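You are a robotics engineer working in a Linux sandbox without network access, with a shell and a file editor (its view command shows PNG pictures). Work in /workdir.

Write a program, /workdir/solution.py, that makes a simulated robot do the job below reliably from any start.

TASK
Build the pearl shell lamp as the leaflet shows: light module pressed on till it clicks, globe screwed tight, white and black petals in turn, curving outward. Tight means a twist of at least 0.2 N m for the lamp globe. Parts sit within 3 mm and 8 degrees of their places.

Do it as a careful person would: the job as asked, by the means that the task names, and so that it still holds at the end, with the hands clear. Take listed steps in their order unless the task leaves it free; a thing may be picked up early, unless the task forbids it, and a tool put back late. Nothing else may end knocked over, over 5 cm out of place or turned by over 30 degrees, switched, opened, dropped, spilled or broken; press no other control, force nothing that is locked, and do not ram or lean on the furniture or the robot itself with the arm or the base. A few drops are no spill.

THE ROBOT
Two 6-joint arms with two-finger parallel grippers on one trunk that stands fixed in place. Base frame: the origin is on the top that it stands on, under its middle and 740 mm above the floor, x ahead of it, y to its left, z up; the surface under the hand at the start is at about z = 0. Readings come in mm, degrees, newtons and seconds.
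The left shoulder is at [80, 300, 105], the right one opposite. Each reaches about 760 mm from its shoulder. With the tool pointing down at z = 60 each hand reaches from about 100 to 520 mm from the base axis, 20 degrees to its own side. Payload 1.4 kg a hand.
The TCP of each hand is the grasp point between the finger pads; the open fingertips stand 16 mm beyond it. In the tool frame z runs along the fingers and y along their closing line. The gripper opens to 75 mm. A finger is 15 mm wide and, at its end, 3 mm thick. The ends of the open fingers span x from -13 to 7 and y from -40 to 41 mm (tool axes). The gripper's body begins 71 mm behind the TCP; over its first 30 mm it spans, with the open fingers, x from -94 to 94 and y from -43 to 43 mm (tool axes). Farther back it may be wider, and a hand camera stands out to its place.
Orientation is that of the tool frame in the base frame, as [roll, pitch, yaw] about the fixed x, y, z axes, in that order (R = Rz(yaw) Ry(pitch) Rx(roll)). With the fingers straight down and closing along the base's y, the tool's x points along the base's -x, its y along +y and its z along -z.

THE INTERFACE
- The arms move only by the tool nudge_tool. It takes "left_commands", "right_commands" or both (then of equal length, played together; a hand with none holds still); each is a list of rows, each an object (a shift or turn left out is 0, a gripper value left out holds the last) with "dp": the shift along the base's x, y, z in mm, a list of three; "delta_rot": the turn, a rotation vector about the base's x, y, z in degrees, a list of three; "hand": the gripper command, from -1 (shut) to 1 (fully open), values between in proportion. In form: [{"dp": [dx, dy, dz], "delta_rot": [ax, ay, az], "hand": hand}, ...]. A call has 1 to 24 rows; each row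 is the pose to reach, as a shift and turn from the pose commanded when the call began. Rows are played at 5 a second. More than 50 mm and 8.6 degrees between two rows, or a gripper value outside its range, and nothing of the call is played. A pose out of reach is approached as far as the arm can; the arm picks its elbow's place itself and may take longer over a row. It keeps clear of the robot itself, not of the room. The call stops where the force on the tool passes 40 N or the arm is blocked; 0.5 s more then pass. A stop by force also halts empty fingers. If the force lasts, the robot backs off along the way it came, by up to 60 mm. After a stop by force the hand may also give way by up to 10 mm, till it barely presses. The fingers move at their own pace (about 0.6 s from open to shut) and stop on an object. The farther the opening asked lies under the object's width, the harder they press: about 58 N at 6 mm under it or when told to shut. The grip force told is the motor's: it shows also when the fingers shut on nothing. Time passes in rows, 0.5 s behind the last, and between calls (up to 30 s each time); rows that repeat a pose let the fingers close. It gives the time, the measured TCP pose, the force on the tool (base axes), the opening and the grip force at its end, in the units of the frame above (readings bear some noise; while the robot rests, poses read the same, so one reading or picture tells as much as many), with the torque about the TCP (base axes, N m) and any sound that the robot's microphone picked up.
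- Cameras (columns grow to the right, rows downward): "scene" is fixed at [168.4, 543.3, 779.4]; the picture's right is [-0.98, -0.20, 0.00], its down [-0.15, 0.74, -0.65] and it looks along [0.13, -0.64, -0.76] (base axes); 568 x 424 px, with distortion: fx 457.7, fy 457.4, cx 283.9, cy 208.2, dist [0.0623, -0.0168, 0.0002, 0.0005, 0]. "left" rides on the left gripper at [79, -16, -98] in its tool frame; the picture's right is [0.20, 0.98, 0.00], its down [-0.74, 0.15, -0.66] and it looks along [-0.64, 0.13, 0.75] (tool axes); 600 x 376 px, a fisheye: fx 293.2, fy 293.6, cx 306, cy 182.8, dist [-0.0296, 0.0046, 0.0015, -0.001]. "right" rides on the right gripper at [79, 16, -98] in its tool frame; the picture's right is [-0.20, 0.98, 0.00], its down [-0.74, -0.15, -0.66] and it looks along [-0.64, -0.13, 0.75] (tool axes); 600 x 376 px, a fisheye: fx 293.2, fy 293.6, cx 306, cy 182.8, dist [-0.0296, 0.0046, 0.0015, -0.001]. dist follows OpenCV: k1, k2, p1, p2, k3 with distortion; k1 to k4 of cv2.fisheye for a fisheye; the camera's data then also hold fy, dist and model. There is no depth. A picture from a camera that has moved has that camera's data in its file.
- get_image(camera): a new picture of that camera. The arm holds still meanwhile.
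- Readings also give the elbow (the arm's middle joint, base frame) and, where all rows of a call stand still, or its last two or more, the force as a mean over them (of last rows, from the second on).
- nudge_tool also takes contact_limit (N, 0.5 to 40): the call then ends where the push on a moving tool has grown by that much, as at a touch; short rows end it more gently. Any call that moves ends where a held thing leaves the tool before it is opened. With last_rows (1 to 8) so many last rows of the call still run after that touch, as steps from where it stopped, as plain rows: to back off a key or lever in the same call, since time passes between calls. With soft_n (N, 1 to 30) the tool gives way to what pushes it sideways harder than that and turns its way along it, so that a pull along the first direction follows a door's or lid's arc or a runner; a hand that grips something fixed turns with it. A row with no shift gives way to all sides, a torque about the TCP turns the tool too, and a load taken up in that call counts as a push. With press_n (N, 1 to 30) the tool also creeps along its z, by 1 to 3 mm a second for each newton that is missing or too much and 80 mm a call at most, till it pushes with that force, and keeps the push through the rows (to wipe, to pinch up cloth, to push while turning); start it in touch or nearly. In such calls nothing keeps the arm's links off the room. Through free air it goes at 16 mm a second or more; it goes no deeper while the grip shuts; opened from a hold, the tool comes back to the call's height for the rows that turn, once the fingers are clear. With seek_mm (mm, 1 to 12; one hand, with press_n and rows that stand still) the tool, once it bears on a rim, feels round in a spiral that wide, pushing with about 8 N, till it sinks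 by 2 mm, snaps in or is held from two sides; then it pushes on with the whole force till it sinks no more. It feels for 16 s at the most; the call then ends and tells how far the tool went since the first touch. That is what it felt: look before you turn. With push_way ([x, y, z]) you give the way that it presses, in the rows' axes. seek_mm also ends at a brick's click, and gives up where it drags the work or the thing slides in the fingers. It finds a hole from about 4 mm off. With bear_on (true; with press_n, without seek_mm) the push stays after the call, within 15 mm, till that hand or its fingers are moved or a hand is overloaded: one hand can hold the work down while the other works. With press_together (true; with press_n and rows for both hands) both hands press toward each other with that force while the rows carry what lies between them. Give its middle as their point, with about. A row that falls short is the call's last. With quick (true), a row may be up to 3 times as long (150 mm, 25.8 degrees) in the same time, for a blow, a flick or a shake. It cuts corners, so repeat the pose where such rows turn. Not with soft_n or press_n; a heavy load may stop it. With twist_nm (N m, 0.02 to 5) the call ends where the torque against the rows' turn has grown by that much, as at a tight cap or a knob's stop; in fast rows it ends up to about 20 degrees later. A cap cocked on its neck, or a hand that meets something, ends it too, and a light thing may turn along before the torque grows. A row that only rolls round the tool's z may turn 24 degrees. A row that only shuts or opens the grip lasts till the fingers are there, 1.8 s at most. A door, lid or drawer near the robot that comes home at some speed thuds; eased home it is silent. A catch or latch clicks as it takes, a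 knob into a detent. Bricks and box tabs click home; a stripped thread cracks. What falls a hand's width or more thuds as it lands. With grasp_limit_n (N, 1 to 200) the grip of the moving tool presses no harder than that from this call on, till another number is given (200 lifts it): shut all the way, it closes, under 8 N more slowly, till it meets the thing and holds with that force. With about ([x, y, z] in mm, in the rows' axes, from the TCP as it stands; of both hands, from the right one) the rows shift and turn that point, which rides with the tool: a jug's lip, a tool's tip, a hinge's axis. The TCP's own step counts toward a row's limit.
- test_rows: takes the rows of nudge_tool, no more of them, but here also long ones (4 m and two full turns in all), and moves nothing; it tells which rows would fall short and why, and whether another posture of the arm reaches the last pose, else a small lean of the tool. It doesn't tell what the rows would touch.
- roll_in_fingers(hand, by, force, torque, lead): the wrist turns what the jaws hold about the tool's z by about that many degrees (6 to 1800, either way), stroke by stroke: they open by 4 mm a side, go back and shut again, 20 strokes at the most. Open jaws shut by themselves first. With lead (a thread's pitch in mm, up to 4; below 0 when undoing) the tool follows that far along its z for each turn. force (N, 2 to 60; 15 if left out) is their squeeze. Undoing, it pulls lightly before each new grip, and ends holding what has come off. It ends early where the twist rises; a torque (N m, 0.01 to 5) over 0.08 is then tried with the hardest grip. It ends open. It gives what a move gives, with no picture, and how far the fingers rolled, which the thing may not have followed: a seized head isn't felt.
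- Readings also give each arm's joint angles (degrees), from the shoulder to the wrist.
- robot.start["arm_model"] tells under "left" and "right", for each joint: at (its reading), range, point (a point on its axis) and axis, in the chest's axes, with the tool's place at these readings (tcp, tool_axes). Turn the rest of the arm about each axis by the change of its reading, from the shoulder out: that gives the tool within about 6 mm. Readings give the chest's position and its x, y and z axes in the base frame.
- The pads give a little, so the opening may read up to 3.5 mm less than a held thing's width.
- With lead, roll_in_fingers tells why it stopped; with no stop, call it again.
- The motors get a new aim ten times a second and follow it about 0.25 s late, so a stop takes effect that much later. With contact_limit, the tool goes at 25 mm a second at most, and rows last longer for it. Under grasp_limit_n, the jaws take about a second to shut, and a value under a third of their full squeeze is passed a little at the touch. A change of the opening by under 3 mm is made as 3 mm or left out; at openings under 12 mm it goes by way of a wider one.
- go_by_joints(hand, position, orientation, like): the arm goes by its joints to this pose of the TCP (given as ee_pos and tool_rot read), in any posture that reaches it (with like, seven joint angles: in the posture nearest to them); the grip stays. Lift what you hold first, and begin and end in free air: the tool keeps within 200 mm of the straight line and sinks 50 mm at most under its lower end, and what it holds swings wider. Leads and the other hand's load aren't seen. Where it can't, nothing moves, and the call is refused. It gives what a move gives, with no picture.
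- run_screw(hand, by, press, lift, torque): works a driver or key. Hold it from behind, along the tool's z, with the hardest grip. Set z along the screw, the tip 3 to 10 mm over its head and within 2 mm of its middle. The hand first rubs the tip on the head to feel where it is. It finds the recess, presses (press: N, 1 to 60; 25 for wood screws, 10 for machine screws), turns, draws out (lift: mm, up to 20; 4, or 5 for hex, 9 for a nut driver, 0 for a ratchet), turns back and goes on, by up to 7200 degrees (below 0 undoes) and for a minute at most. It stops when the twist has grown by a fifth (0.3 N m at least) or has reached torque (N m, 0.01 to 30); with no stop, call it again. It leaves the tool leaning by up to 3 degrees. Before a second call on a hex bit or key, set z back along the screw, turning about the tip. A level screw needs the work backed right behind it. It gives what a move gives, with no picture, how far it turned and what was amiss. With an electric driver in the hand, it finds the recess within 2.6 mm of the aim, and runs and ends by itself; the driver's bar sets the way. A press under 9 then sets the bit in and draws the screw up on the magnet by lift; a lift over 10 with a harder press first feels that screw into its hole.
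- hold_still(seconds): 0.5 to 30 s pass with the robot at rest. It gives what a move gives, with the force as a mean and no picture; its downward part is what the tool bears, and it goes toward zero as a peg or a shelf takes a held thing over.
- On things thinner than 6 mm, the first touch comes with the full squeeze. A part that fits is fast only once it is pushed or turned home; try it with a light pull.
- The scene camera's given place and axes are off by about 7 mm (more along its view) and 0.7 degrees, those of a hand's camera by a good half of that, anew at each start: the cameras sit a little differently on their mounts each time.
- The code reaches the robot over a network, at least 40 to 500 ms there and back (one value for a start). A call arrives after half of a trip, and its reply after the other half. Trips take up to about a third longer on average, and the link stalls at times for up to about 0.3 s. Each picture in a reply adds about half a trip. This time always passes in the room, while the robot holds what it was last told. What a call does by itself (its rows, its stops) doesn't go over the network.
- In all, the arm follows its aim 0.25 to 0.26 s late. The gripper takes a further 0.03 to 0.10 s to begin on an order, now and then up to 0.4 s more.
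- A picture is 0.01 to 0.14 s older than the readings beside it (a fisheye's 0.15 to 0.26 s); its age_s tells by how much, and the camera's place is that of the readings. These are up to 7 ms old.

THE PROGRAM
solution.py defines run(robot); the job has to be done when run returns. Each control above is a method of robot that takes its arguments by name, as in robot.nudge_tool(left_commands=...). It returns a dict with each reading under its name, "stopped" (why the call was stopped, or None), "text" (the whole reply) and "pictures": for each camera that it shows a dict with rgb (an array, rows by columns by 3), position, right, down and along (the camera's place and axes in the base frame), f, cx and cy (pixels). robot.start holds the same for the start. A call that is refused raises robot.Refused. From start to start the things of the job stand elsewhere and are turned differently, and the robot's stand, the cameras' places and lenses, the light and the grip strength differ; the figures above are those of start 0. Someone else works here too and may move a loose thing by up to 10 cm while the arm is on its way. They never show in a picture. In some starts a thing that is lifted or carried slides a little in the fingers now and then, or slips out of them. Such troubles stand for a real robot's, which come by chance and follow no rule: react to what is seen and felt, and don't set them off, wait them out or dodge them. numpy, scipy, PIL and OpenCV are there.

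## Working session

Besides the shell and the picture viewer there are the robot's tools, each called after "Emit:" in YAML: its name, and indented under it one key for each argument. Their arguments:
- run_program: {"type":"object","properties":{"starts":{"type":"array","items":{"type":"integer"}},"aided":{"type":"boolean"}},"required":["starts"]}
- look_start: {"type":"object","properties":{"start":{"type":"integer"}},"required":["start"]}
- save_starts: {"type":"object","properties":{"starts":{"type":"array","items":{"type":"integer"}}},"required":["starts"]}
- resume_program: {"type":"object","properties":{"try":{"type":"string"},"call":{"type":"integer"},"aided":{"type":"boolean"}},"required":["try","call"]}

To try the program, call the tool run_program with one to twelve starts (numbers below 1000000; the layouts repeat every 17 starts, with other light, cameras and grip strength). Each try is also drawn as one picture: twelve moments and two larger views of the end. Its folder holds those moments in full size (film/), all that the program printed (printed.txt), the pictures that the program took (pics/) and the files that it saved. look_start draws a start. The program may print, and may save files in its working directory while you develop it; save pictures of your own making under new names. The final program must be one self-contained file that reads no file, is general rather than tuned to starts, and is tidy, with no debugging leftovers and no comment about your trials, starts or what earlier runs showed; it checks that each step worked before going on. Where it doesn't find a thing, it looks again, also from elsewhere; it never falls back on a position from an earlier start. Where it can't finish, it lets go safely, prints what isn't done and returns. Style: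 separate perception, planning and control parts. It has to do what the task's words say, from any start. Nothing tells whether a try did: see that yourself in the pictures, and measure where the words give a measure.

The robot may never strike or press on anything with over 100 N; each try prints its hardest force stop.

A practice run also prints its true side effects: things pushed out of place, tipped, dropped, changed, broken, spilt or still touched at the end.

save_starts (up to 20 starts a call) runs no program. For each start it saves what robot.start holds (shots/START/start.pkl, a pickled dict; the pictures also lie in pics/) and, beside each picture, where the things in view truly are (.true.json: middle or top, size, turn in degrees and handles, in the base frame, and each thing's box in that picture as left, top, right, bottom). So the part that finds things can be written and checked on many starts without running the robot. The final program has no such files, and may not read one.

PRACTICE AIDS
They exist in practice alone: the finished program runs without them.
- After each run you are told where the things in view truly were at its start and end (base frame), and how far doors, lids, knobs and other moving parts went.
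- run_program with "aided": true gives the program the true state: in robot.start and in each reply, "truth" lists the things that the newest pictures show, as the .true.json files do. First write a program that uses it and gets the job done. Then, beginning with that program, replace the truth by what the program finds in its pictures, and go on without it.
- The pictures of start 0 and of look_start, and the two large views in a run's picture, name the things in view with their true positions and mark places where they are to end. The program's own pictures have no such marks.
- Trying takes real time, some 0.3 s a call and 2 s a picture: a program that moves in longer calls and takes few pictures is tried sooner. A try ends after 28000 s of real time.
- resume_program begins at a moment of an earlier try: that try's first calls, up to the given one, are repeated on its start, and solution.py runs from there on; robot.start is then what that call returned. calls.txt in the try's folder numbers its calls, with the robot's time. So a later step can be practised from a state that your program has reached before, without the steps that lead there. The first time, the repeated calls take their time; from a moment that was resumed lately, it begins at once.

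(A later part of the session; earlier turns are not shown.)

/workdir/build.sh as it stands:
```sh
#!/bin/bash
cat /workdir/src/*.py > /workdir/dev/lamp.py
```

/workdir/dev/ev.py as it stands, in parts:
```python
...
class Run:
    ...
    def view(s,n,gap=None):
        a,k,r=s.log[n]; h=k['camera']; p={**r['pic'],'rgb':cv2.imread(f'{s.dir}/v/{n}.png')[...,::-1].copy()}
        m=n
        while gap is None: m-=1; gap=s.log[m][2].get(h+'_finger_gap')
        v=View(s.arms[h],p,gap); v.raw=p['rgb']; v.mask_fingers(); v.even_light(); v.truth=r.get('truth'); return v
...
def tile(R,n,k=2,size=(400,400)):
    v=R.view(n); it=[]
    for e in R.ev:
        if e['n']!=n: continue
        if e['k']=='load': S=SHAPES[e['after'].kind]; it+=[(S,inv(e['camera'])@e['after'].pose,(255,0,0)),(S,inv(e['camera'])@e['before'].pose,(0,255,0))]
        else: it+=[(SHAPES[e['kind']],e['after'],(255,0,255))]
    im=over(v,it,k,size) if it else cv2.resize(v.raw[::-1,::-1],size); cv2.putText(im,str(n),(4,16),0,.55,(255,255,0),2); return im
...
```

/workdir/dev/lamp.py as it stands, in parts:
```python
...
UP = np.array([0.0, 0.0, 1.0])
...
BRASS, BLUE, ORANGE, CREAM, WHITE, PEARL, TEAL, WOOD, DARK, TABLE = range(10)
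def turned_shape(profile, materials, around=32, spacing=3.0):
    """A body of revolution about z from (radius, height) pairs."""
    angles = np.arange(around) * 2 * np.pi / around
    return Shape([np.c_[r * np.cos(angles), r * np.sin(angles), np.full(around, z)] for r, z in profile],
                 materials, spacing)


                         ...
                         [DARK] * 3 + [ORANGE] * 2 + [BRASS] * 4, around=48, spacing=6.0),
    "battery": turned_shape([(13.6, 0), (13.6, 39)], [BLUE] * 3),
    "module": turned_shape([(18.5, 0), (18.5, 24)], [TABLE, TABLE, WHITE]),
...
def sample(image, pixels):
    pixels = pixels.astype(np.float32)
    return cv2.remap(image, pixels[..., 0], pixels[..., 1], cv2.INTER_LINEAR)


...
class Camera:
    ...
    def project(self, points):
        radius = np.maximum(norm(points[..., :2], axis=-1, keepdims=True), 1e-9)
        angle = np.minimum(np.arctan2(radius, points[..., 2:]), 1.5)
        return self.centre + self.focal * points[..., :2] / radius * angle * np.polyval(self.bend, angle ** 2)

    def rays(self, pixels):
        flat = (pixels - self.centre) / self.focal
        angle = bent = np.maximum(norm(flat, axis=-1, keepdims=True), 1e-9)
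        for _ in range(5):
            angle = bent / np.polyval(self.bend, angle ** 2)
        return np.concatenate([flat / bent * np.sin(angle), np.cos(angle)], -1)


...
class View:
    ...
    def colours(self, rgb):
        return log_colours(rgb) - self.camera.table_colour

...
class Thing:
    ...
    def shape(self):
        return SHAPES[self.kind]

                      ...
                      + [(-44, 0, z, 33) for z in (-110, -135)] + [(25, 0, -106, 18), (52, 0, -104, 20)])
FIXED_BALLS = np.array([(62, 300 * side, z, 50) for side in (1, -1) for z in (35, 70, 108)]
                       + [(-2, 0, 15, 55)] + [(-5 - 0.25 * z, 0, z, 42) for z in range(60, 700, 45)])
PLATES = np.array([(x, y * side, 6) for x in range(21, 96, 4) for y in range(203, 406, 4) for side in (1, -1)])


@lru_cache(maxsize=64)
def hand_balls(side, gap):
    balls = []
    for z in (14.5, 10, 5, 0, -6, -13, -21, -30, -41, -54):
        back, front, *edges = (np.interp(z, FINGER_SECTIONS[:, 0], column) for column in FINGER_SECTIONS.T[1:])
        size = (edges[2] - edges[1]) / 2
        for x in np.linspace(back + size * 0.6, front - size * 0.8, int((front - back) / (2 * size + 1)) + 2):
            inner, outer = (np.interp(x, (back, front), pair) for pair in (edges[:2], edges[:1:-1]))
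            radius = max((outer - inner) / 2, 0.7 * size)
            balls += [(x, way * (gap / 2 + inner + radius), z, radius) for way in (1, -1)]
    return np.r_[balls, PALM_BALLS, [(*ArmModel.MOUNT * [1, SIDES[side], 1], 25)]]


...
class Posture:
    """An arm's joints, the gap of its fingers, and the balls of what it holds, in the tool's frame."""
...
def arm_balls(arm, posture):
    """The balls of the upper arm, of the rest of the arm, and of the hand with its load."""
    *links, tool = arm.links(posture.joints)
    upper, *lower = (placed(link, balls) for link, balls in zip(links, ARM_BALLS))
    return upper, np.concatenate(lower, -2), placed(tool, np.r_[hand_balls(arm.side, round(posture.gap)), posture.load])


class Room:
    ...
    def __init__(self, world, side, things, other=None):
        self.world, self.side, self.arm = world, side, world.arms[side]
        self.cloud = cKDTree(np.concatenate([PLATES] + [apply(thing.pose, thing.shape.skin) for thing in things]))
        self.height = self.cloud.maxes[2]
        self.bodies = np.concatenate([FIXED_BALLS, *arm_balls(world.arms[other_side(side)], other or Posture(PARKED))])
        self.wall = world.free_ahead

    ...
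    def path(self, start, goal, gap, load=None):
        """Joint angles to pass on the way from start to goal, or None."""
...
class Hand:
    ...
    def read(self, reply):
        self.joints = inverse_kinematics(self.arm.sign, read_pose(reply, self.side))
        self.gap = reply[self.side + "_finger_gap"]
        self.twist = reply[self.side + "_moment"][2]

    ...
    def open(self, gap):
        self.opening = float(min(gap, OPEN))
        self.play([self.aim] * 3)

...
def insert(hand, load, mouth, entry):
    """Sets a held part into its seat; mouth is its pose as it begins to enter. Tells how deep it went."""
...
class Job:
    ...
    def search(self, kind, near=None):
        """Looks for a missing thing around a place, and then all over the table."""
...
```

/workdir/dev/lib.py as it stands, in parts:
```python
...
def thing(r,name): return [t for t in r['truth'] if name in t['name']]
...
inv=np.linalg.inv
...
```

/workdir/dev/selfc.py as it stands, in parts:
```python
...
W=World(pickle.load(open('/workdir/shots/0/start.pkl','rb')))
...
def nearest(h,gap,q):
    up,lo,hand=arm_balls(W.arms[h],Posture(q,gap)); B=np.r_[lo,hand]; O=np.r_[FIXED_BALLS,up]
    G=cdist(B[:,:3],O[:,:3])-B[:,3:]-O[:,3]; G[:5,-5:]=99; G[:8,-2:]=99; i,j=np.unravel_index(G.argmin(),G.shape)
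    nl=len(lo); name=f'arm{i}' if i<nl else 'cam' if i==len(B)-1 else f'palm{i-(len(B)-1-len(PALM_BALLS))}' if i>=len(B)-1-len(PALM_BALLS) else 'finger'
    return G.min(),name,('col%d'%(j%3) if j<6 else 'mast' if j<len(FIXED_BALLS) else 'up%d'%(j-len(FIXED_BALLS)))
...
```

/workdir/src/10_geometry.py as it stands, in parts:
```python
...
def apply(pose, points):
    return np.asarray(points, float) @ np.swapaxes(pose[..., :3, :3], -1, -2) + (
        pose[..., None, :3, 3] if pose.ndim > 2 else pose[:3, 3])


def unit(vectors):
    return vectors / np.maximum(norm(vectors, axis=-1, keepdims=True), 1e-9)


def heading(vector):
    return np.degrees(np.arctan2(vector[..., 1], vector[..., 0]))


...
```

```bash
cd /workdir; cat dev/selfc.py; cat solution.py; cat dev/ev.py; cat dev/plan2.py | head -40
```

```text
from wrap import *
np.set_printoptions(precision=0,suppress=True,linewidth=220)
D=[x for s in (119,136) for x in pickle.load(open(f'/workdir/runs/042_start{s}/o.pkl','rb'))]
W=World(pickle.load(open('/workdir/shots/0/start.pkl','rb')))
for a in W.arms.values(): a.values=a.values*0
def nearest(h,gap,q):
    up,lo,hand=arm_balls(W.arms[h],Posture(q,gap)); B=np.r_[lo,hand]; O=np.r_[FIXED_BALLS,up]
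    G=cdist(B[:,:3],O[:,:3])-B[:,3:]-O[:,3]; G[:5,-5:]=99; G[:8,-2:]=99; i,j=np.unravel_index(G.argmin(),G.shape)
    nl=len(lo); name=f'arm{i}' if i<nl else 'cam' if i==len(B)-1 else f'palm{i-(len(B)-1-len(PALM_BALLS))}' if i>=len(B)-1-len(PALM_BALLS) else 'finger'
    return G.min(),name,('col%d'%(j%3) if j<6 else 'mast' if j<len(FIXED_BALLS) else 'up%d'%(j-len(FIXED_BALLS)))
if __name__=='__main__':
    print([t[:300] for *_,t in D if 'body' in t][:2],[t[:200] for *_,t in D if 'body' not in t][:2])
    from collections import defaultdict
    S=defaultdict(lambda:([],[]))
    for h,gap,Q,c,t in D:
        g,a,b=nearest(h,gap,Q[-1]); S[a,b]['body' in t].append(g)
    for k,(ok,bad) in sorted(S.items()):
        print(k,'ok',len(ok),np.sort(ok)[:4],'bad',len(bad),np.sort(bad)[-6:])
import sys; sys.path.insert(0,'/workdir/dev')
from wrap import *
def run(robot):
    W=World(robot.start); out=[]; s=int(re.search(r'start(\d+)',os.getcwd()).group(1)); rng=np.random.default_rng(s)
    h='left' if s%2 else 'right'; a=Hand(robot,W.arms[h]); W.arms[h].values*=0; room=Room(W,h,[]); sg=SIDES[h]
    a.play([np.array([0,-25,97,70,90,0.])]*2); o=Hand(robot,W.arms[other_side(h)]); o.play([PARKED])
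    for gap in (75,34):
      a.open(gap); n=0
      while n<170:
        if rng.random()<.7: r,az=rng.uniform(70,200),rng.uniform(-100,100); p=np.array([60+r*np.cos(az/57.3),300*sg+r*np.sin(az/57.3),rng.uniform(15,170)])
        else: p=np.array([rng.uniform(40,190),rng.uniform(-120,120),rng.uniform(15,220)]); az=heading(p-[60,300*sg,0])
        T=shift(*p)@turn('z',az+rng.uniform(-40,40))@turn('y',180+rng.uniform(-25,50))@turn('z',rng.uniform(-115,115))
        q=inverse_kinematics(sg,T)
        if not joint_margin(q)>3: continue
        c=room.clearance(q[None],gap)[0]
        if not -15<c<29: continue
        q1=np.r_[q[0],-25,97,70,90,q[5]]; Q=np.r_[np.linspace(a.aim,q1,4)[1:],np.linspace(q1,q,9)[1:]]; n+=1
        rows=[{'dp':x[:3].tolist(),'delta_rot':x[3:].tolist()} for x in difference(a.poses(Q),a.poses(a.aim))]
        try: t=robot.test_rows(**{h+'_commands':rows})['text']
        except robot.Refused as e: t='REF '+str(e)
        out.append((h,gap,Q,c,t))
    pickle.dump(out,open('o.pkl','wb'))
from wrap import *
import lib
np.set_printoptions(precision=2,suppress=True,linewidth=220)
class Run:
    def __init__(s,run):
        s.dir=glob.glob(f'/workdir/runs/{run}*')[0]; d=pickle.load(open(s.dir+'/log.pkl','rb')); s.log={n:(a,k,r) for n,a,k,r in d['log']}; s.ev=d['ev']; s.arms=d['arms']
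    def view(s,n,gap=None):
        a,k,r=s.log[n]; h=k['camera']; p={**r['pic'],'rgb':cv2.imread(f'{s.dir}/v/{n}.png')[...,::-1].copy()}
        m=n
        while gap is None: m-=1; gap=s.log[m][2].get(h+'_finger_gap')
        v=View(s.arms[h],p,gap); v.raw=p['rgb']; v.mask_fingers(); v.even_light(); v.truth=r.get('truth'); return v
    def job(s,n): return pickle.load(open(f'{s.dir}/ck/{n}.pkl','rb'))
def over(v,items,k=3,size=(400,400),at=None,mask=False):
    im=cv2.resize(v.raw,None,fx=k,fy=k,interpolation=cv2.INTER_CUBIC)
    if mask: im[cv2.resize(v.free,None,fx=k,fy=k,interpolation=0)==0]//=2
    for shape,T,col in items:
        for u in v.camera.project(apply(T,shape.outline(inv(T)[:3,3])[0])): cv2.circle(im,tuple(np.round((u+.5)*k-.5).astype(int)),1,col,-1)
    c=(v.camera.project(apply(items[0][1],items[0][0].middle)) if at is None else np.array(at))*k
    x=int(np.clip(c[0]-size[0]/2,0,im.shape[1]-size[0])); y=int(np.clip(c[1]-size[1]/2,0,im.shape[0]-size[1]))
    return np.ascontiguousarray(im[y:y+size[1],x:x+size[0]][::-1,::-1])
def tile(R,n,k=2,size=(400,400)):
    v=R.view(n); it=[]
    for e in R.ev:
        if e['n']!=n: continue
        if e['k']=='load': S=SHAPES[e['after'].kind]; it+=[(S,inv(e['camera'])@e['after'].pose,(255,0,0)),(S,inv(e['camera'])@e['before'].pose,(0,255,0))]
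        else: it+=[(SHAPES[e['kind']],e['after'],(255,0,255))]
    im=over(v,it,k,size) if it else cv2.resize(v.raw[::-1,::-1],size); cv2.putText(im,str(n),(4,16),0,.55,(255,255,0),2); return im
if __name__=='__main__':
    k=float(sys.argv[1]); ims=[]
    for a in sys.argv[2:]:
        run,ns=a.split(':'); R=Run(run); ims+=[tile(R,int(n),k) for n in ns.split(',')]
    if os.path.exists('/workdir/view/a.png'): os.remove('/workdir/view/a.png')
    lib.sheet(ims,min(len(ims),3))
from plan1 import *
for L in map(int,sys.argv[1:]):
    W=world(L); print(L,'base',W.base.pose[:2,3],'racks',[(t.pose[:2,3],round(heading(t.pose[:,0]))) for t in W.all('rack')],'wall',W.free_ahead)
    for t in W.things:
        if is_petal(t.kind):
            o=[]
            for h in SIDES:
                S=pick_steps(Room(W,h,W.things),t.kind,t.pose); S2=pick_steps(Room(W,h,[t]),t.kind,t.pose); o.append((len(S),round(min([s.cost for s in S]+[99]),1),len(S2)))
            print('  ',t.kind[:5],'tab',apply(t.pose,[0,0,7]),'z',t.pose[:3,2].round(2)*100,'y',t.pose[2,1].round(2),'x',t.pose[2,0].round(2),o)
```

```bash
cd /workdir/dev; export OMP_NUM_THREADS=1 OPENBLAS_NUM_THREADS=1; python selfc.py; cat plan1.py
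```

```text
["left hand would fall short: row 11 (row 11: the arm would meet the robot's body; short by 25.0 mm and 11.0 degrees; no clear posture reaches the last pose from here)", "left hand would fall short: row 10, 11 (row 10: the arm would meet the robot's body; short by 6.0 mm and 2.0 degrees; no clear posture reaches the last pose from here)"] ['every row is in reach', 'every row is in reach']
('arm0', 'up0') ok 8 [99. 99. 99. 99.] bad 0 []
('arm5', 'mast') ok 1 [6.] bad 3 [ 1.  4. 10.]
('arm7', 'col2') ok 1 [56.] bad 0 []
('arm7', 'mast') ok 0 [] bad 2 [-14.  -2.]
('cam', 'col1') ok 0 [] bad 1 [10.]
('cam', 'col2') ok 46 [-9. -7. -1.  2.] bad 28 [ 6.  7. 10. 14. 23. 32.]
('cam', 'mast') ok 33 [-13.  -4.  -1.   0.] bad 6 [-15. -10. -10.  14.  14.  37.]
('cam', 'up0') ok 98 [-13. -13.  -9.  -9.] bad 18 [ 8. 16. 16. 22. 22. 28.]
('cam', 'up1') ok 52 [-7. -7. -7. -4.] bad 10 [-7. -5. -0.  4.  7. 13.]
('cam', 'up2') ok 2 [55. 89.] bad 0 []
('finger', 'col0') ok 49 [-7. -4. -1.  5.] bad 22 [29. 30. 30. 31. 38. 46.]
('finger', 'col1') ok 29 [ 1.  9.  9. 10.] bad 29 [21. 21. 24. 27. 29. 31.]
('finger', 'col2') ok 27 [ 0. 10. 13. 15.] bad 53 [16. 19. 24. 24. 24. 29.]
('finger', 'mast') ok 29 [12. 14. 14. 15.] bad 18 [ 6.  9. 13. 14. 17. 28.]
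('finger', 'up0') ok 1 [59.] bad 0 []
('palm0', 'col2') ok 0 [] bad 1 [9.]
('palm0', 'mast') ok 10 [ 3. 15. 16. 22.] bad 8 [-7. -2. -0.  1.  6. 20.]
('palm1', 'mast') ok 4 [ 5. 18. 25. 62.] bad 3 [-11. -11.  -9.]
('palm12', 'col2') ok 9 [ 3. 15. 15. 20.] bad 5 [-15. -14.  -5.   5.  12.]
('palm12', 'up0') ok 0 [] bad 3 [4. 5. 8.]
('palm2', 'col2') ok 3 [ 7. 36. 54.] bad 3 [-12.  10.  12.]
('palm2', 'mast') ok 12 [-7.  7.  8. 12.] bad 10 [-8.  1.  7. 10. 10. 21.]
('palm3', 'col2') ok 3 [16. 19. 34.] bad 1 [3.]
('palm5', 'col2') ok 4 [20. 20. 24. 77.] bad 4 [-11. -10.   6.   8.]
('palm5', 'mast') ok 0 [] bad 1 [2.]
('palm6', 'col2') ok 9 [ 9. 12. 16. 17.] bad 9 [-4. -1. -1.  5. 24. 26.]
('palm8', 'col2') ok 8 [16. 32. 61. 62.] bad 4 [-11.  -3.   4.  10.]
from ds import *
import time,json
np.set_printoptions(precision=1,suppress=True,linewidth=220)
def world(L):
    st=pickle.load(open(f'/workdir/shots/{L}/start.pkl','rb')); W=World(st)
    if L<12: W.things=pickle.load(open(f'/tmp/world{102+L}.pkl','rb'))
    return W
def show(s): return None if s is None else f"{s.action} {s.side[0]} {s.cost:.1f}"
def carry(W,t,seats):
    t0=time.time(); P=Planner(W,t.kind,seats); s=P.from_table(t.pose); o=[show(s)]; W.things.remove(t); like=t.pose
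    for i in range(6):
        if s is None or s.action=='fit': break
        if s.action=='lay':
            t=Thing(t.kind,s.pose); W.things.append(t); s=Planner(W,t.kind,seats).from_table(t.pose); W.things.remove(t)
        else: s=Planner(W,t.kind,seats).from_hand(s.side,s.grasp,like)
        o.append(show(s))
    print('  ',t.kind[:5],o,'%.1fs'%(time.time()-t0)); return s
if __name__=='__main__':
  for L in map(int,sys.argv[1:]):
    W=world(L); B=W.base.pose; print(L,B[:2,3])
    for k in ('battery','module','globe'):
        seat=B@shift(z=SEATS[k][1]); carry(W,W.all(k)[0],[(seat,0)]); W.things.append(Thing(k,seat))
    for k,slots in (('white petal',[0,2,4]),('black petal',[1,3,5])):
        for t in W.all(k):
            seats=[(slot_pose(B,i),0) for i in slots]; s=carry(W,t,seats); i=0 if s is None or s.seat is None else [norm(x[0]-s.seat)<1 for x in seats].index(True)
            W.things.append(Thing(k,seats[i][0])); slots.pop(i)
```

```bash
cd /workdir/dev; export OMP_NUM_THREADS=1 OPENBLAS_NUM_THREADS=1; cat > selfc2.py <<'E'
from selfc import *
OK=[];BAD=[]
for h,gap,Q,c,t in D:
    if 'body' in t:
        k=int(re.search(r'\(row (\d+): the arm would meet',t).group(1))-1 if re.search(r'\(row (\d+): the arm would meet',t) else None
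        if k is None: print(t); continue
        BAD.append((h,gap,Q[k])); OK+=[(h,gap,q) for q in Q[max(k-2,0):k]]
    elif 'every' in t: OK+=[(h,gap,q) for q in Q[-2:]]
def B(h,gap,q):
    up,lo,hand=arm_balls(W.arms[h],Posture(q,gap)); b=np.r_[lo[5:],hand]; return b*[1,SIDES[h],1,1],up*[1,SIDES[h],1,1]
ok=[B(*x)[0] for x in OK]; bad=[B(*x)[0] for x in BAD]
print(len(ok),len(bad))
if __name__=='__main__':
    # free radius about the column by height and azimuth
    P=np.concatenate(ok); r=np.hypot(P[:,0]-60,P[:,1]-300)-P[:,3]; az=heading(P[:,:2]-[60,300])
    print('az',list(range(-120,121,30)))
    for z in range(0,220,15):
        print(z,np.array([np.min(np.r_[r[(abs(P[:,2]-z)<8)&(abs(az-a)<16)],999]) for a in range(-120,121,30)]))
    r=np.hypot(P[:,0]+2,P[:,1])-P[:,3]; az=heading(P[:,:2]-[-2,0])
    for z in range(0,400,25):
        print(z,np.array([np.min(np.r_[r[(abs(P[:,2]-z)<13)&(abs(az-a)<16)],999]) for a in range(-120,121,30)]))
E
python selfc2.py
```

```text
1330 242
az [-120, -90, -60, -30, 0, 30, 60, 90, 120]
0 [999. 165. 123. 101.  62.  79.  95. 108. 137.]
15 [999. 110.  92.  68.  64.  73.  85. 102. 127.]
30 [999. 111.  85.  68.  52.  51.  75. 102. 113.]
45 [141. 113.  86.  46.  45.  58.  77. 111. 109.]
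60 [ 77.  71.  78.  58.  56.  51.  67.  69. 102.]
75 [77. 72. 76. 65. 62. 62. 60. 67. 89.]
90 [77. 67. 75. 73. 66. 66. 64. 71. 88.]
105 [75. 51. 56. 56. 67. 72. 63. 70. 71.]
120 [74. 57. 56. 56. 60. 57. 59. 62. 78.]
135 [72. 54. 38. 55. 56. 55. 55. 51. 69.]
150 [37. 37. 49. 42. 44. 46. 54. 44. 57.]
165 [12. 31. 26. 40. 27. 39. 44. 39. 43.]
180 [19. 18. 23. 25.  6. 22. 36. 35. 39.]
195 [30. 24.  9.  6. -7. -7. 18. 16. 36.]
210 [27. 38.  9. -8. 21. 16. 16.  9. 43.]
0 [999. 999. 145.  83. 117.  74.  83. 408. 999.]
25 [999. 999. 146.  82.  74.  68.  76. 119. 999.]
50 [999. 999. 113.  69.  69.  63.  63.  78. 999.]
75 [999. 999.  44.  38.  36.  36.  53.  64. 999.]
100 [999.  94.  42.  32.  22.  23.  35.  51. 999.]
125 [999.  25.  14.  19.  18.  22.  27.  49. 123.]
150 [999.  20.   9.   9.  12.   4.   4.  37.  50.]
175 [999.  14.   4.   7.   3.   6.   5.  17.  52.]
200 [999.  13. -17.  -6.   0.  -6.   3.   3.  27.]
225 [999.  15.   2. -10. -17.  -7. -20.  -3.   3.]
250 [  1.  -5. -10.  -3.   4.  -2.  -7. -12.   6.]
275 [-16.  -2. -16.  -6. -16. -15. -17.  -0.   1.]
300 [-19. -13.  -6. -10.  -6.  -1. -10.   2.  -4.]
325 [-12.   3.  13. -10.  -6.  -7.  -6.  -6. -13.]
350 [999. 999.  65. -12.   8.  -2.   2.   9.  20.]
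375 [999. 999.  88.  45.  -6.   4.   6.  16.  26.]
```

View /workdir/start0/pics/000_scene.png

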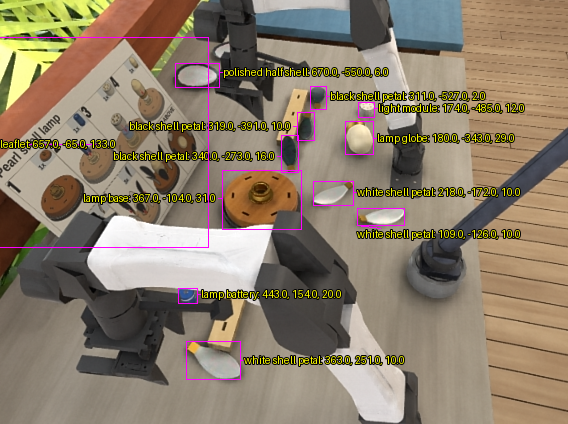

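```bash
cd /workdir/dev; export OMP_NUM_THREADS=1 OPENBLAS_NUM_THREADS=1; cat > selfc3.py <<'E'
from selfc2 import *
from scipy.optimize import minimize
def pad(L):
    n=max(len(x) for x in L); return np.array([np.r_[x,np.tile(x[:1],(n-len(x),1))] for x in L])
A=pad(ok+bad); y=np.r_[np.ones(len(ok)),-np.ones(len(bad))]
def bodies(p):
    px,pz,pr,L,cx,r1,r2,z2,mx,mz,mr,tx,ts,tr=p[:14]
    return np.array([(px,300+L*k,pz,pr) for k in (-1,-.5,0,.5,1)]+[(cx,300,65,r1),(cx,300,z2,r2),(mx,0,mz,mr)]+[(tx-ts*z,0,z,tr) for z in range(70,420,35)])
def gaps(p):
    O=bodies(p); a=A.copy(); a[:,-1,3]+=p[14]
    return (cdist(a.reshape(-1,4)[:,:3],O[:,:3])-O[:,3]).min(1).reshape(len(a),-1).__sub__(a[...,3]).min(1)
p0=np.array([58,10,50,75,60,60,58,108,-2,20,68,0,.2,35,0.])
keep=gaps(p0)<45; keep|=y<0; A=A[keep]; y=y[keep]; print(len(y))
def loss(p): return np.sum(np.minimum(np.logaddexp(0,-y*gaps(p)/3),5)*np.where(y<0,2,1))
r=minimize(loss,p0,method='Powell',options=dict(maxiter=5,xtol=.03,ftol=.003)); p=r.x; np.set_printoptions(precision=2); print(p,r.fun)
g=gaps(p); np.set_printoptions(precision=0); print('bad',np.sort(g[y<0])[-40:]); print('ok',np.sort(g[y>0])[:70])
for i in np.flatnonzero((y<0)&(g>8)): 
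    x=BAD[i-(y>0).sum()]; print(g[i].round(),x[2],nearest(*x))
E
time python selfc3.py
```

```text
1330 242
1226
[56.9  35.17 47.69 67.59 68.05 30.05 63.36 99.61 -1.77 41.62 59.79 -4.12  0.24 40.2  -9.98] 287.2117609219285
bad [-2. -2. -2. -1. -1. -1. -1. -1. -1. -1. -1. -1. -0. -0. -0.  0.  0.  0.  0.  1.  1.  1.  1.  1.  1.  2.  2.  2.  4.  5.  5.  5.  5.  5.  5.  6.  7.  8.  9. 21.]
ok [-20. -14. -14. -11. -11. -10. -10.  -9.  -9.  -9.  -9.  -9.  -9.  -8.  -7.  -7.  -7.  -6.  -6.  -5.  -5.  -5.  -5.  -5.  -5.  -5.  -5.  -5.  -4.  -4.  -4.  -4.  -4.  -4.  -3.  -3.  -3.  -3.  -3.  -3.  -2.  -2.  -2.
  -2.  -2.  -2.  -2.  -2.  -1.  -1.  -1.  -1.  -1.  -1.  -1.  -1.  -1.  -1.  -1.  -1.  -1.  -1.  -1.  -0.  -0.  -0.  -0.  -0.   0.   0.]
9.0 [ 85.  21.  98.  78.  82. -66.] (np.float64(8.793480740749452), 'finger', 'mast')
8.0 [-67.   2. 134.  81.  93. 103.] (np.float64(20.686281848068234), 'finger', 'col1')
21.0 [ 22. -30. 129.  82.  90.  -5.] (np.float64(-11.880999788555926), 'cam', 'up1')
real	0m13.822s
user	0m13.552s
sys	0m0.147s
```

```bash
cd /workdir; grep -h -E "PICK|FIT|load|insert" runs/040_start123/out.txt runs/040_start127/out.txt | cut -c1-230 | head -50
```

```text
[42 54s] PICK battery right cost 2.9 w 27.0 open 46 gc 0.0 at [ 150.2 -133.8 19.6] down 0.
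[51 88s]   load own True 1 seen 0.57 m 0.95 step [ 1.1 -0. 3.2 -0.3 -0.9 -0. ] sd [0.8 0.4 1.1 0.5 1.4 0.8] truth [150.0, -130.0, 63.0] tilt 1 err [ 1.1 -3.3 3.3] dtilt -0.5
[51 88s] FIT right cost 1.9 [219.8 33.6 40.2] down 1.1
[55 96s]   load own True 1 seen 0.55 m 0.96 step [ 0.6 -0.1 0.7 -0.1 0.4 -0. ] sd [0.6 0.3 1. 0.5 1.2 0.8] truth [219.0, 37.0, 96.0] tilt 1 err [ 1.9 -4.1 1.5] dtilt -0.5
[68 120s]   insert 1.5 [-0.1 0.5 6.6] [ 0.1 -2.6 -0.2] [-0.1 -2.9 -0.7] [-0.5 -2.8 -0.5] [-0.6 -2.9 -0.5] [-0.9 -2.5 -0.5] [-0.6 -2.6 -0.5] [-0.5 -2.6 -0.6] [-0.6 -2.6 -0.6] [-0.5 -2.6 -0.6] [-0.6 -2.6 -0.7] [-0.5 -2.7 -0.6] [-0.3
[71 124s] FIT right cost 2.0 [219.9 29.4 41.7] down 1.8
[74 128s]   load own True 1 seen 0.57 m 1.00 step [ 0.3 -0.1 0.6 0. 0.8 -0. ] sd [0.6 0.3 0.9 0.4 1.1 0.8] truth [219.0, 32.0, 95.0] tilt 0 err [ 1.8 -4.9 2.2] dtilt 2.1
[87 153s]   insert 0.8 [ 0.3 -0.4 6.8] [-0.7 -0.3 0.2] [-0.4 -0.2 -0.1] [-0.4 -0.3 0. ] [-0. -0.4 -0.1] [ 0.8 -0.7 -0.2] [ 1.3 -0.9 -0. ] [ 1.2 -1. 0.1] [ 0.6 -0.6 -0.1] [ 0.4 -0.6 0. ] [-0.3 -0.4 0. ] [-0. -0.6 0.1] [ 1.2 -1. -0.
[90 157s] FIT right cost 2.0 [219.8 29.6 41.8] down 2.
[95 169s]   load own True 1 seen 0.55 m 1.00 step [ 0.1 -0.2 0.5 -0.1 0.7 -0.1] sd [0.5 0.2 0.9 0.4 1. 0.8] truth [220.0, 33.0, 96.0] tilt 1 err [ 1. -3.6 2.2] dtilt 0.1
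[102 185s]   insert 20.3 [-1.7 -1.6 5.6] [ 0.8 -0.7 7.5] [ 0.5 1.2 -1.7] [ 1. 1.2 -4.3] [ 0.9 1.6 -6.4] [ 1.3 1.3 -13.3] [ 1. 1. -20.3] [1.3, 2.2, 3.4]
[105 190s] PICK module right cost 3.1 w 35.5 open 54 gc 0.0 at [ 425.2 -250.9 12. ] down 0.
[114 206s]   load own False 8 seen 0.66 m 0.48 step [-0. -0. -0. -0. 0. -0.] sd [2.2 0.5 2. 0.8 3. 0.8] truth [425.0, -250.0, 54.0] tilt 0 err [ 0.7 0.6 -0.2] dtilt 0.3
[114 206s] FIT right cost 1.9 [220.2 30.9 63.8] down 1.7
[118 215s]   load own False 8 seen 0.66 m 0.29 step [-0. -0. -0. -0. 0. -0.] sd [2.2 0.5 2. 0.8 3. 0.8] truth [222.0, 32.0, 103.0] tilt 2 err [-0.6 -1.1 4.1] dtilt -0.3
[135 249s]   insert 14.4 [-0.7 2.2 6.2] [ 0.6 -1.1 7.8] [-0.8 0.3 6.2] [0.1 0.1 2.6] [0.6 0.2 2.2] [1.1 0.2 2.2] [1.2 0.1 2.2] [1.5 0. 2.2] [1.6 0.1 2.6] [1.6 0. 2.3] [ 2. -0.1 2.3] [ 2.7 -0.3 2. ] [ 3.1 -0.2 2. ] [ 3.5 -0.4 2.1] 
[150 280s] PICK globe left cost 6.8 w 56.5 open 75.0 gc 0.5 at [416. -69.7 28.9] down 33.2
[161 303s]   load own True 1 seen 0.85 m 0.93 step [-0.8 0. -1.5 -0.1 -0.7 -0.3] sd [0.8 0.3 0.4 0.2 0.3 0.8] truth [416.0, -68.0, 69.0] tilt 90 err [ 1.1 -0.7 0.4] dtilt 0.4
[161 303s] FIT left cost 2.9 [221.8 35.2 54.7] down 74.5
[165 311s]   load own True 8 seen 0.86 m 0.80 step [-0.1 0. 0. 0.1 -0.2 -0. ] sd [0.6 0.2 0.3 0.2 0.3 0.8] truth [219.0, 38.0, 136.0] tilt 1 err [ 5.2 -0.6 2. ] dtilt 0.7
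[167 312s] FIT left cost 3.0 [221.8 35.2 54.7] down 74.7
[170 316s]   load own True 8 seen 0.85 m 0.80 step [-0. -0. -0. -0. -0. -0.1] sd [0.6 0.2 0.3 0.1 0.3 0.7] truth [219.0, 37.0, 137.0] tilt 1 err [ 5.5 -0.6 1.8] dtilt 0.4
[172 318s] FIT left cost 3.0 [221.8 35.2 54.7] down 74.7
[175 321s]   load own True 8 seen 0.85 m 0.82 step [ 0. -0. -0. -0. -0. -0.] sd [0.5 0.2 0.3 0.1 0.3 0.7] truth [220.0, 36.0, 139.0] tilt 1 err [ 5.2 -0.4 1.9] dtilt 0.4
[177 323s] FIT left cost 3.0 [221.8 35.2 54.7] down 74.7
[180 327s]   load own True 8 seen 0.86 m 0.81 step [-0. -0. -0. -0. 0. -0.1] sd [0.5 0.2 0.3 0.1 0.3 0.7] truth [219.0, 36.0, 138.0] tilt 1 err [ 5.4 -0.9 2. ] dtilt 0.4
[182 328s] FIT left cost 3.0 [221.8 35.2 54.7] down 74.7
[185 332s]   load own True 8 seen 0.85 m 0.80 step [-0.1 0. 0. 0.1 0.1 -0. ] sd [0.5 0.2 0.3 0.1 0.3 0.7] truth [220.0, 37.0, 138.0] tilt 1 err [ 4.9 -1. 1.9] dtilt 0.4
[187 334s] FIT left cost 2.9 [221.8 35.2 54.7] down 74.6
[190 337s]   load own True 8 seen 0.85 m 0.79 step [ 0.1 -0. -0. -0.1 -0.1 -0. ] sd [0.5 0.2 0.3 0.1 0.3 0.7] truth [220.0, 36.0, 140.0] tilt 1 err [ 4.2 -1.3 2.4] dtilt 0.6
[192 339s] FIT left cost 3.0 [221.8 35.2 54.7] down 74.7
[195 343s]   load own True 8 seen 0.85 m 0.80 step [-0.1 0. 0. 0.1 0.1 0. ] sd [0.5 0.2 0.3 0.1 0.3 0.7] truth [219.0, 38.0, 136.0] tilt 1 err [ 5.3 -0.5 2.4] dtilt 0.4
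[197 345s] FIT left cost 2.9 [221.8 35.2 54.7] down 74.6
[200 348s]   load own True 8 seen 0.85 m 0.79 step [ 0.1 -0. -0. 0. -0.1 -0. ] sd [0.5 0.2 0.3 0.1 0.3 0.7] truth [220.0, 37.0, 137.0] tilt 1 err [ 5.1 -1.4 2.6] dtilt 0.4
[202 350s] FIT left cost 3.0 [221.8 35.2 54.7] down 74.7
[205 354s]   load own True 8 seen 0.86 m 0.80 step [ 0. -0. 0. 0. 0. -0.] sd [0.5 0.2 0.3 0.1 0.3 0.7] truth [220.0, 37.0, 138.0] tilt 1 err [ 4.5 -1.5 2.2] dtilt 0.4
[207 356s] FIT left cost 2.9 [221.8 35.2 54.7] down 74.7
[210 359s]   load own True 8 seen 0.85 m 0.79 step [ 0. 0. -0. 0. -0. -0.] sd [0.5 0.2 0.3 0.1 0.3 0.7] truth [220.0, 36.0, 140.0] tilt 1 err [ 3.8 -1.6 2.2] dtilt 0.6
[212 361s] FIT left cost 3.0 [221.8 35.2 54.7] down 74.7
[215 364s]   load own True 1 seen 0.84 m 0.80 step [-0. -0. 0. -0. 0. -0.] sd [0.5 0.2 0.3 0.1 0.3 0.7] truth [220.0, 38.0, 137.0] tilt 1 err [ 4.3 -0.8 2.5] dtilt 0.3
[217 366s] FIT left cost 2.9 [221.8 35.2 54.7] down 74.7
[220 370s]   load own True 8 seen 0.85 m 0.78 step [-0. 0. -0. 0. 0. -0.] sd [0.5 0.2 0.3 0.1 0.3 0.7] truth [220.0, 37.0, 138.0] tilt 1 err [ 4.8 -1. 2.1] dtilt 0.3
[222 372s] FIT left cost 2.9 [221.8 35.2 54.7] down 74.7
[225 375s]   load own True 8 seen 0.85 m 0.78 step [-0. 0. 0. 0. 0. -0.] sd [0.5 0.2 0.3 0.1 0.3 0.7] truth [220.0, 37.0, 138.0] tilt 1 err [ 5.3 -0.9 2.1] dtilt 0.6
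[227 377s] FIT left cost 2.9 [221.8 35.2 54.7] down 74.6
[230 380s]   load own True 8 seen 0.86 m 0.80 step [ 0.1 0. 0. 0. -0.1 0.1] sd [0.5 0.2 0.3 0.1 0.3 0.7] truth [220.0, 36.0, 138.0] tilt 1 err [ 4.4 -0.8 2. ] dtilt 0.6
[232 382s] FIT left cost 3.0 [221.8 35.2 54.7] down 74.7
[235 386s]   load own True 8 seen 0.85 m 0.82 step [ 0. 0. -0. -0. -0. -0.] sd [0.5 0.2 0.3 0.1 0.3 0.7] truth [221.0, 38.0, 139.0] tilt 1 err [ 4.7 -1. 1.9] dtilt 0.5
[237 388s] FIT left cost 3.0 [221.8 35.2 54.7] down 74.7
[240 391s]   load own True 8 seen 0.84 m 0.78 step [-0. -0. 0. -0. 0.1 0. ] sd [0.5 0.2 0.3 0.1 0.3 0.7] truth [219.0, 35.0, 138.0] tilt 1 err [ 4.7 -0.9 2. ] dtilt 0.3
```

```bash
cd /workdir/dev; export OMP_NUM_THREADS=1 OPENBLAS_NUM_THREADS=1; python ev.py 3 040_start123:51,55,114,118,161,165
```

```text
(no output)
```

View /workdir/view/a.png

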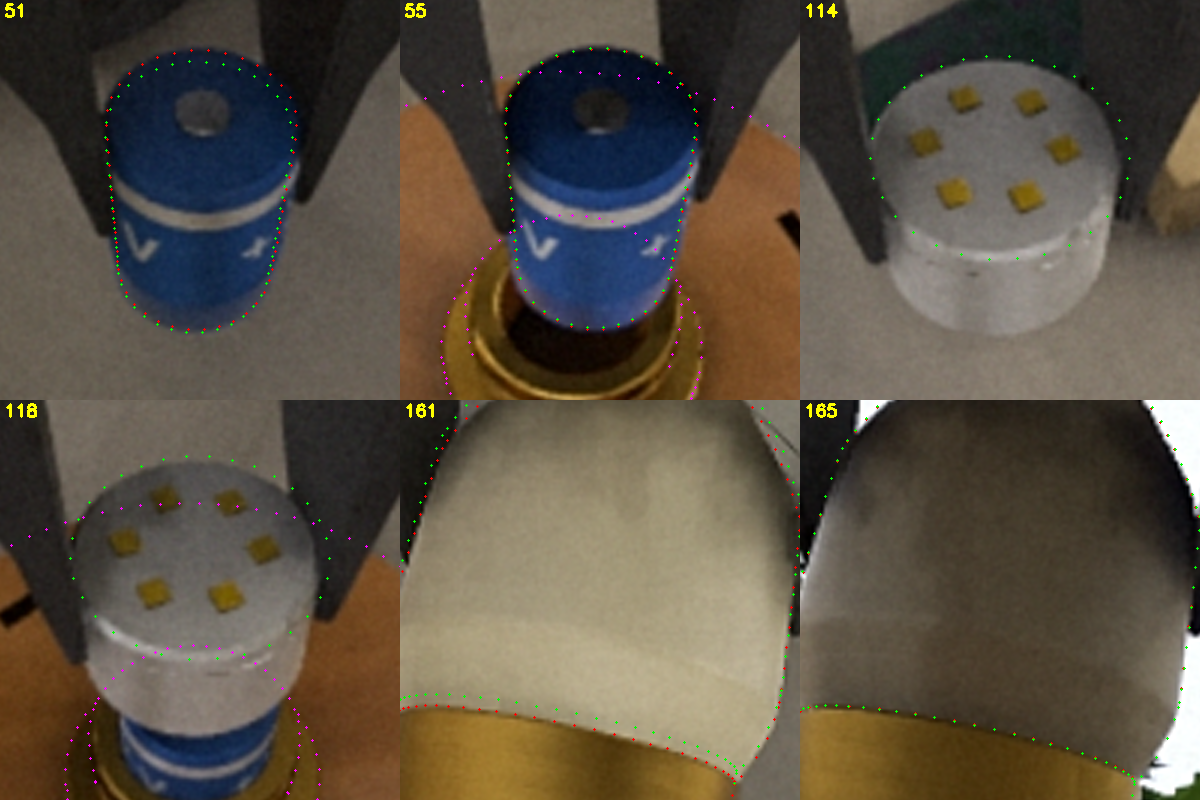

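```bash
cd /workdir; python - <<'E'
import re
def sub(f,a,b,n=1):
    s=open(f).read(); assert s.count(a)>=1,(f,a); assert n!=1 or s.count(a)==1,(f,a,s.count(a)); open(f,'w').write(s.replace(a,b))
open('dev/sub.py','w').write('''def sub(f,a,b,n=1):
    import glob
    f=glob.glob(f'/workdir/src/{f}*')[0] if isinstance(f,int) else f
    s=open(f).read(); assert s.count(a)>=1,(f,a); assert n!=1 or s.count(a)==1,(f,a,s.count(a)); open(f,'w').write(s.replace(a,b))
def cut(f,a,b,new):
    """replace from start of a up to (not including) b"""
    import glob
    f=glob.glob(f'/workdir/src/{f}*')[0] if isinstance(f,int) else f
    s=open(f).read(); assert s.count(a)==1,(f,a,s.count(a)); i=s.index(a); j=s.index(b,i+1) if b else len(s); open(f,'w').write(s[:i]+new+s[j:])
''')
import sys; sys.path.insert(0,'dev')
from sub import *
cut(30,'FIXED_BALLS = ','PLATES =','''BODY_BALLS = np.array(  # the arms' mounts and the mast, with the margin that the robot keeps from them
    [(57, (300 + y) * side, 35, 48) for side in (1, -1) for y in (-68, -34, 0, 34, 68)]
    + [(68, 300, 100, 63), (68, -300, 100, 63), (-2, 0, 42, 60)]
    + [(-4 - 0.24 * z, 0, z, 40) for z in range(70, 700, 35)], float)
''')
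cut(30,'PLATES =','@lru_cache(maxsize=64)','\n\n')
sub(30,'SIDES[side], 1], 25)]]','SIDES[side], 1], 16)]]')
sub(30,'''cKDTree(np.concatenate([PLATES] + [apply(thing.pose, thing.shape.skin) for thing in things]))''','''cKDTree(np.concatenate([[0 * UP]] + [apply(thing.pose, thing.shape.skin) for thing in things]))''')
sub(30,'np.concatenate([FIXED_BALLS, *arm_balls','np.concatenate([BODY_BALLS, *arm_balls')
sub(35,'FIXED_BALLS','BODY_BALLS')
sub(15,'''"battery": turned_shape([(13.6, 0), (13.6, 39)], [BLUE] * 3),''','''"battery": turned_shape([(13.9, z) for z in (0, 31, 34, 40)], [BLUE, BLUE, WHITE, BLUE, BLUE]),''')
E
./build.sh; cd dev; export OMP_NUM_THREADS=1 OPENBLAS_NUM_THREADS=1; cat > led.py <<'E'
from ev import *
for run,n in (('040_start123',114),('040_start123',118),('040_start123',108),('040_start123',51),('040_start123',55)):
    R=Run(run)
    if R.log[n][0]!='get_image': print([k for k in R.log if R.log[k][0]=='get_image' and 100<k<120]); continue
    v=R.view(n); c=v.colours(v.rgb)
    mask=(c[...,2]<-0.4)&(c[...,1]<-0.36*c[...,2]+.05)
    cnt,lab,st,ce=cv2.connectedComponentsWithStats(mask.astype(np.uint8))
    E=[e for e in R.ev if e['n']==n and e['k']=='load'][0]; T=inv(E['camera'])@E['before'].pose; eye=inv(T)[:3,3]
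    if n>100:
      for k in range(cnt):
        if 6<st[k,4]<400:
            r=v.camera.rays(ce[k])@T[:3,:3]; p=eye+r*(24.5-eye[2])/r[2]
            if norm(p[:2])<25: print(n,st[k,4],p[:2],norm(p[:2]),c[lab==k].mean(0))
    else:
        for z in np.arange(27,41,.7): 
            p=np.r_[13.9*unit(eye[:2]),z]; print(round(z,1),sample(v.rgb,v.camera.project(apply(T,[p]))[None])[0,0],end=' ')
        print()
E
python led.py
```

```text
114 68 [9.21 1.56] 9.342461495621608 [-0.38  0.12 -0.96]
114 68 [ 6.78 -7.9 ] 10.410273441710055 [-0.34  0.12 -0.81]
114 55 [2.31 8.66] 8.959087149417515 [-0.51  0.11 -0.88]
114 48 [ -2.7  -10.28] 10.625890798603907 [-0.57  0.1  -0.71]
114 46 [-7.18  6.2 ] 9.483984629265446 [-0.46  0.1  -0.73]
114 40 [-9.78 -3.22] 10.29576664805004 [-0.46  0.11 -0.72]
118 68 [9.18 1.53] 9.309330153419266 [-0.43  0.12 -1.07]
118 66 [ 6.72 -7.92] 10.38049670147508 [-0.42  0.12 -0.88]
118 54 [2.28 8.66] 8.95261867715081 [-0.62  0.11 -0.8 ]
118 59 [ -2.72 -10.34] 10.694560103444452 [-0.61  0.12 -0.77]
118 44 [-7.18  6.21] 9.496101997932655 [-0.61  0.1  -0.7 ]
118 44 [-9.76 -3.17] 10.260740517053742 [-0.74  0.1  -0.69]Traceback (most recent call last):
  File "/workdir/dev/led.py", line 8, in <module>
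    E=[e for e in R.ev if e['n']==n and e['k']=='load'][0]; T=inv(E['camera'])@E['before'].pose; eye=inv(T)[:3,3]
      ~~~~~~~~~~~~~~~~~~~~~~~~~~~~~~~~~~~~~~~~~~~~~~~~~^^^
IndexError: list index out of range
```

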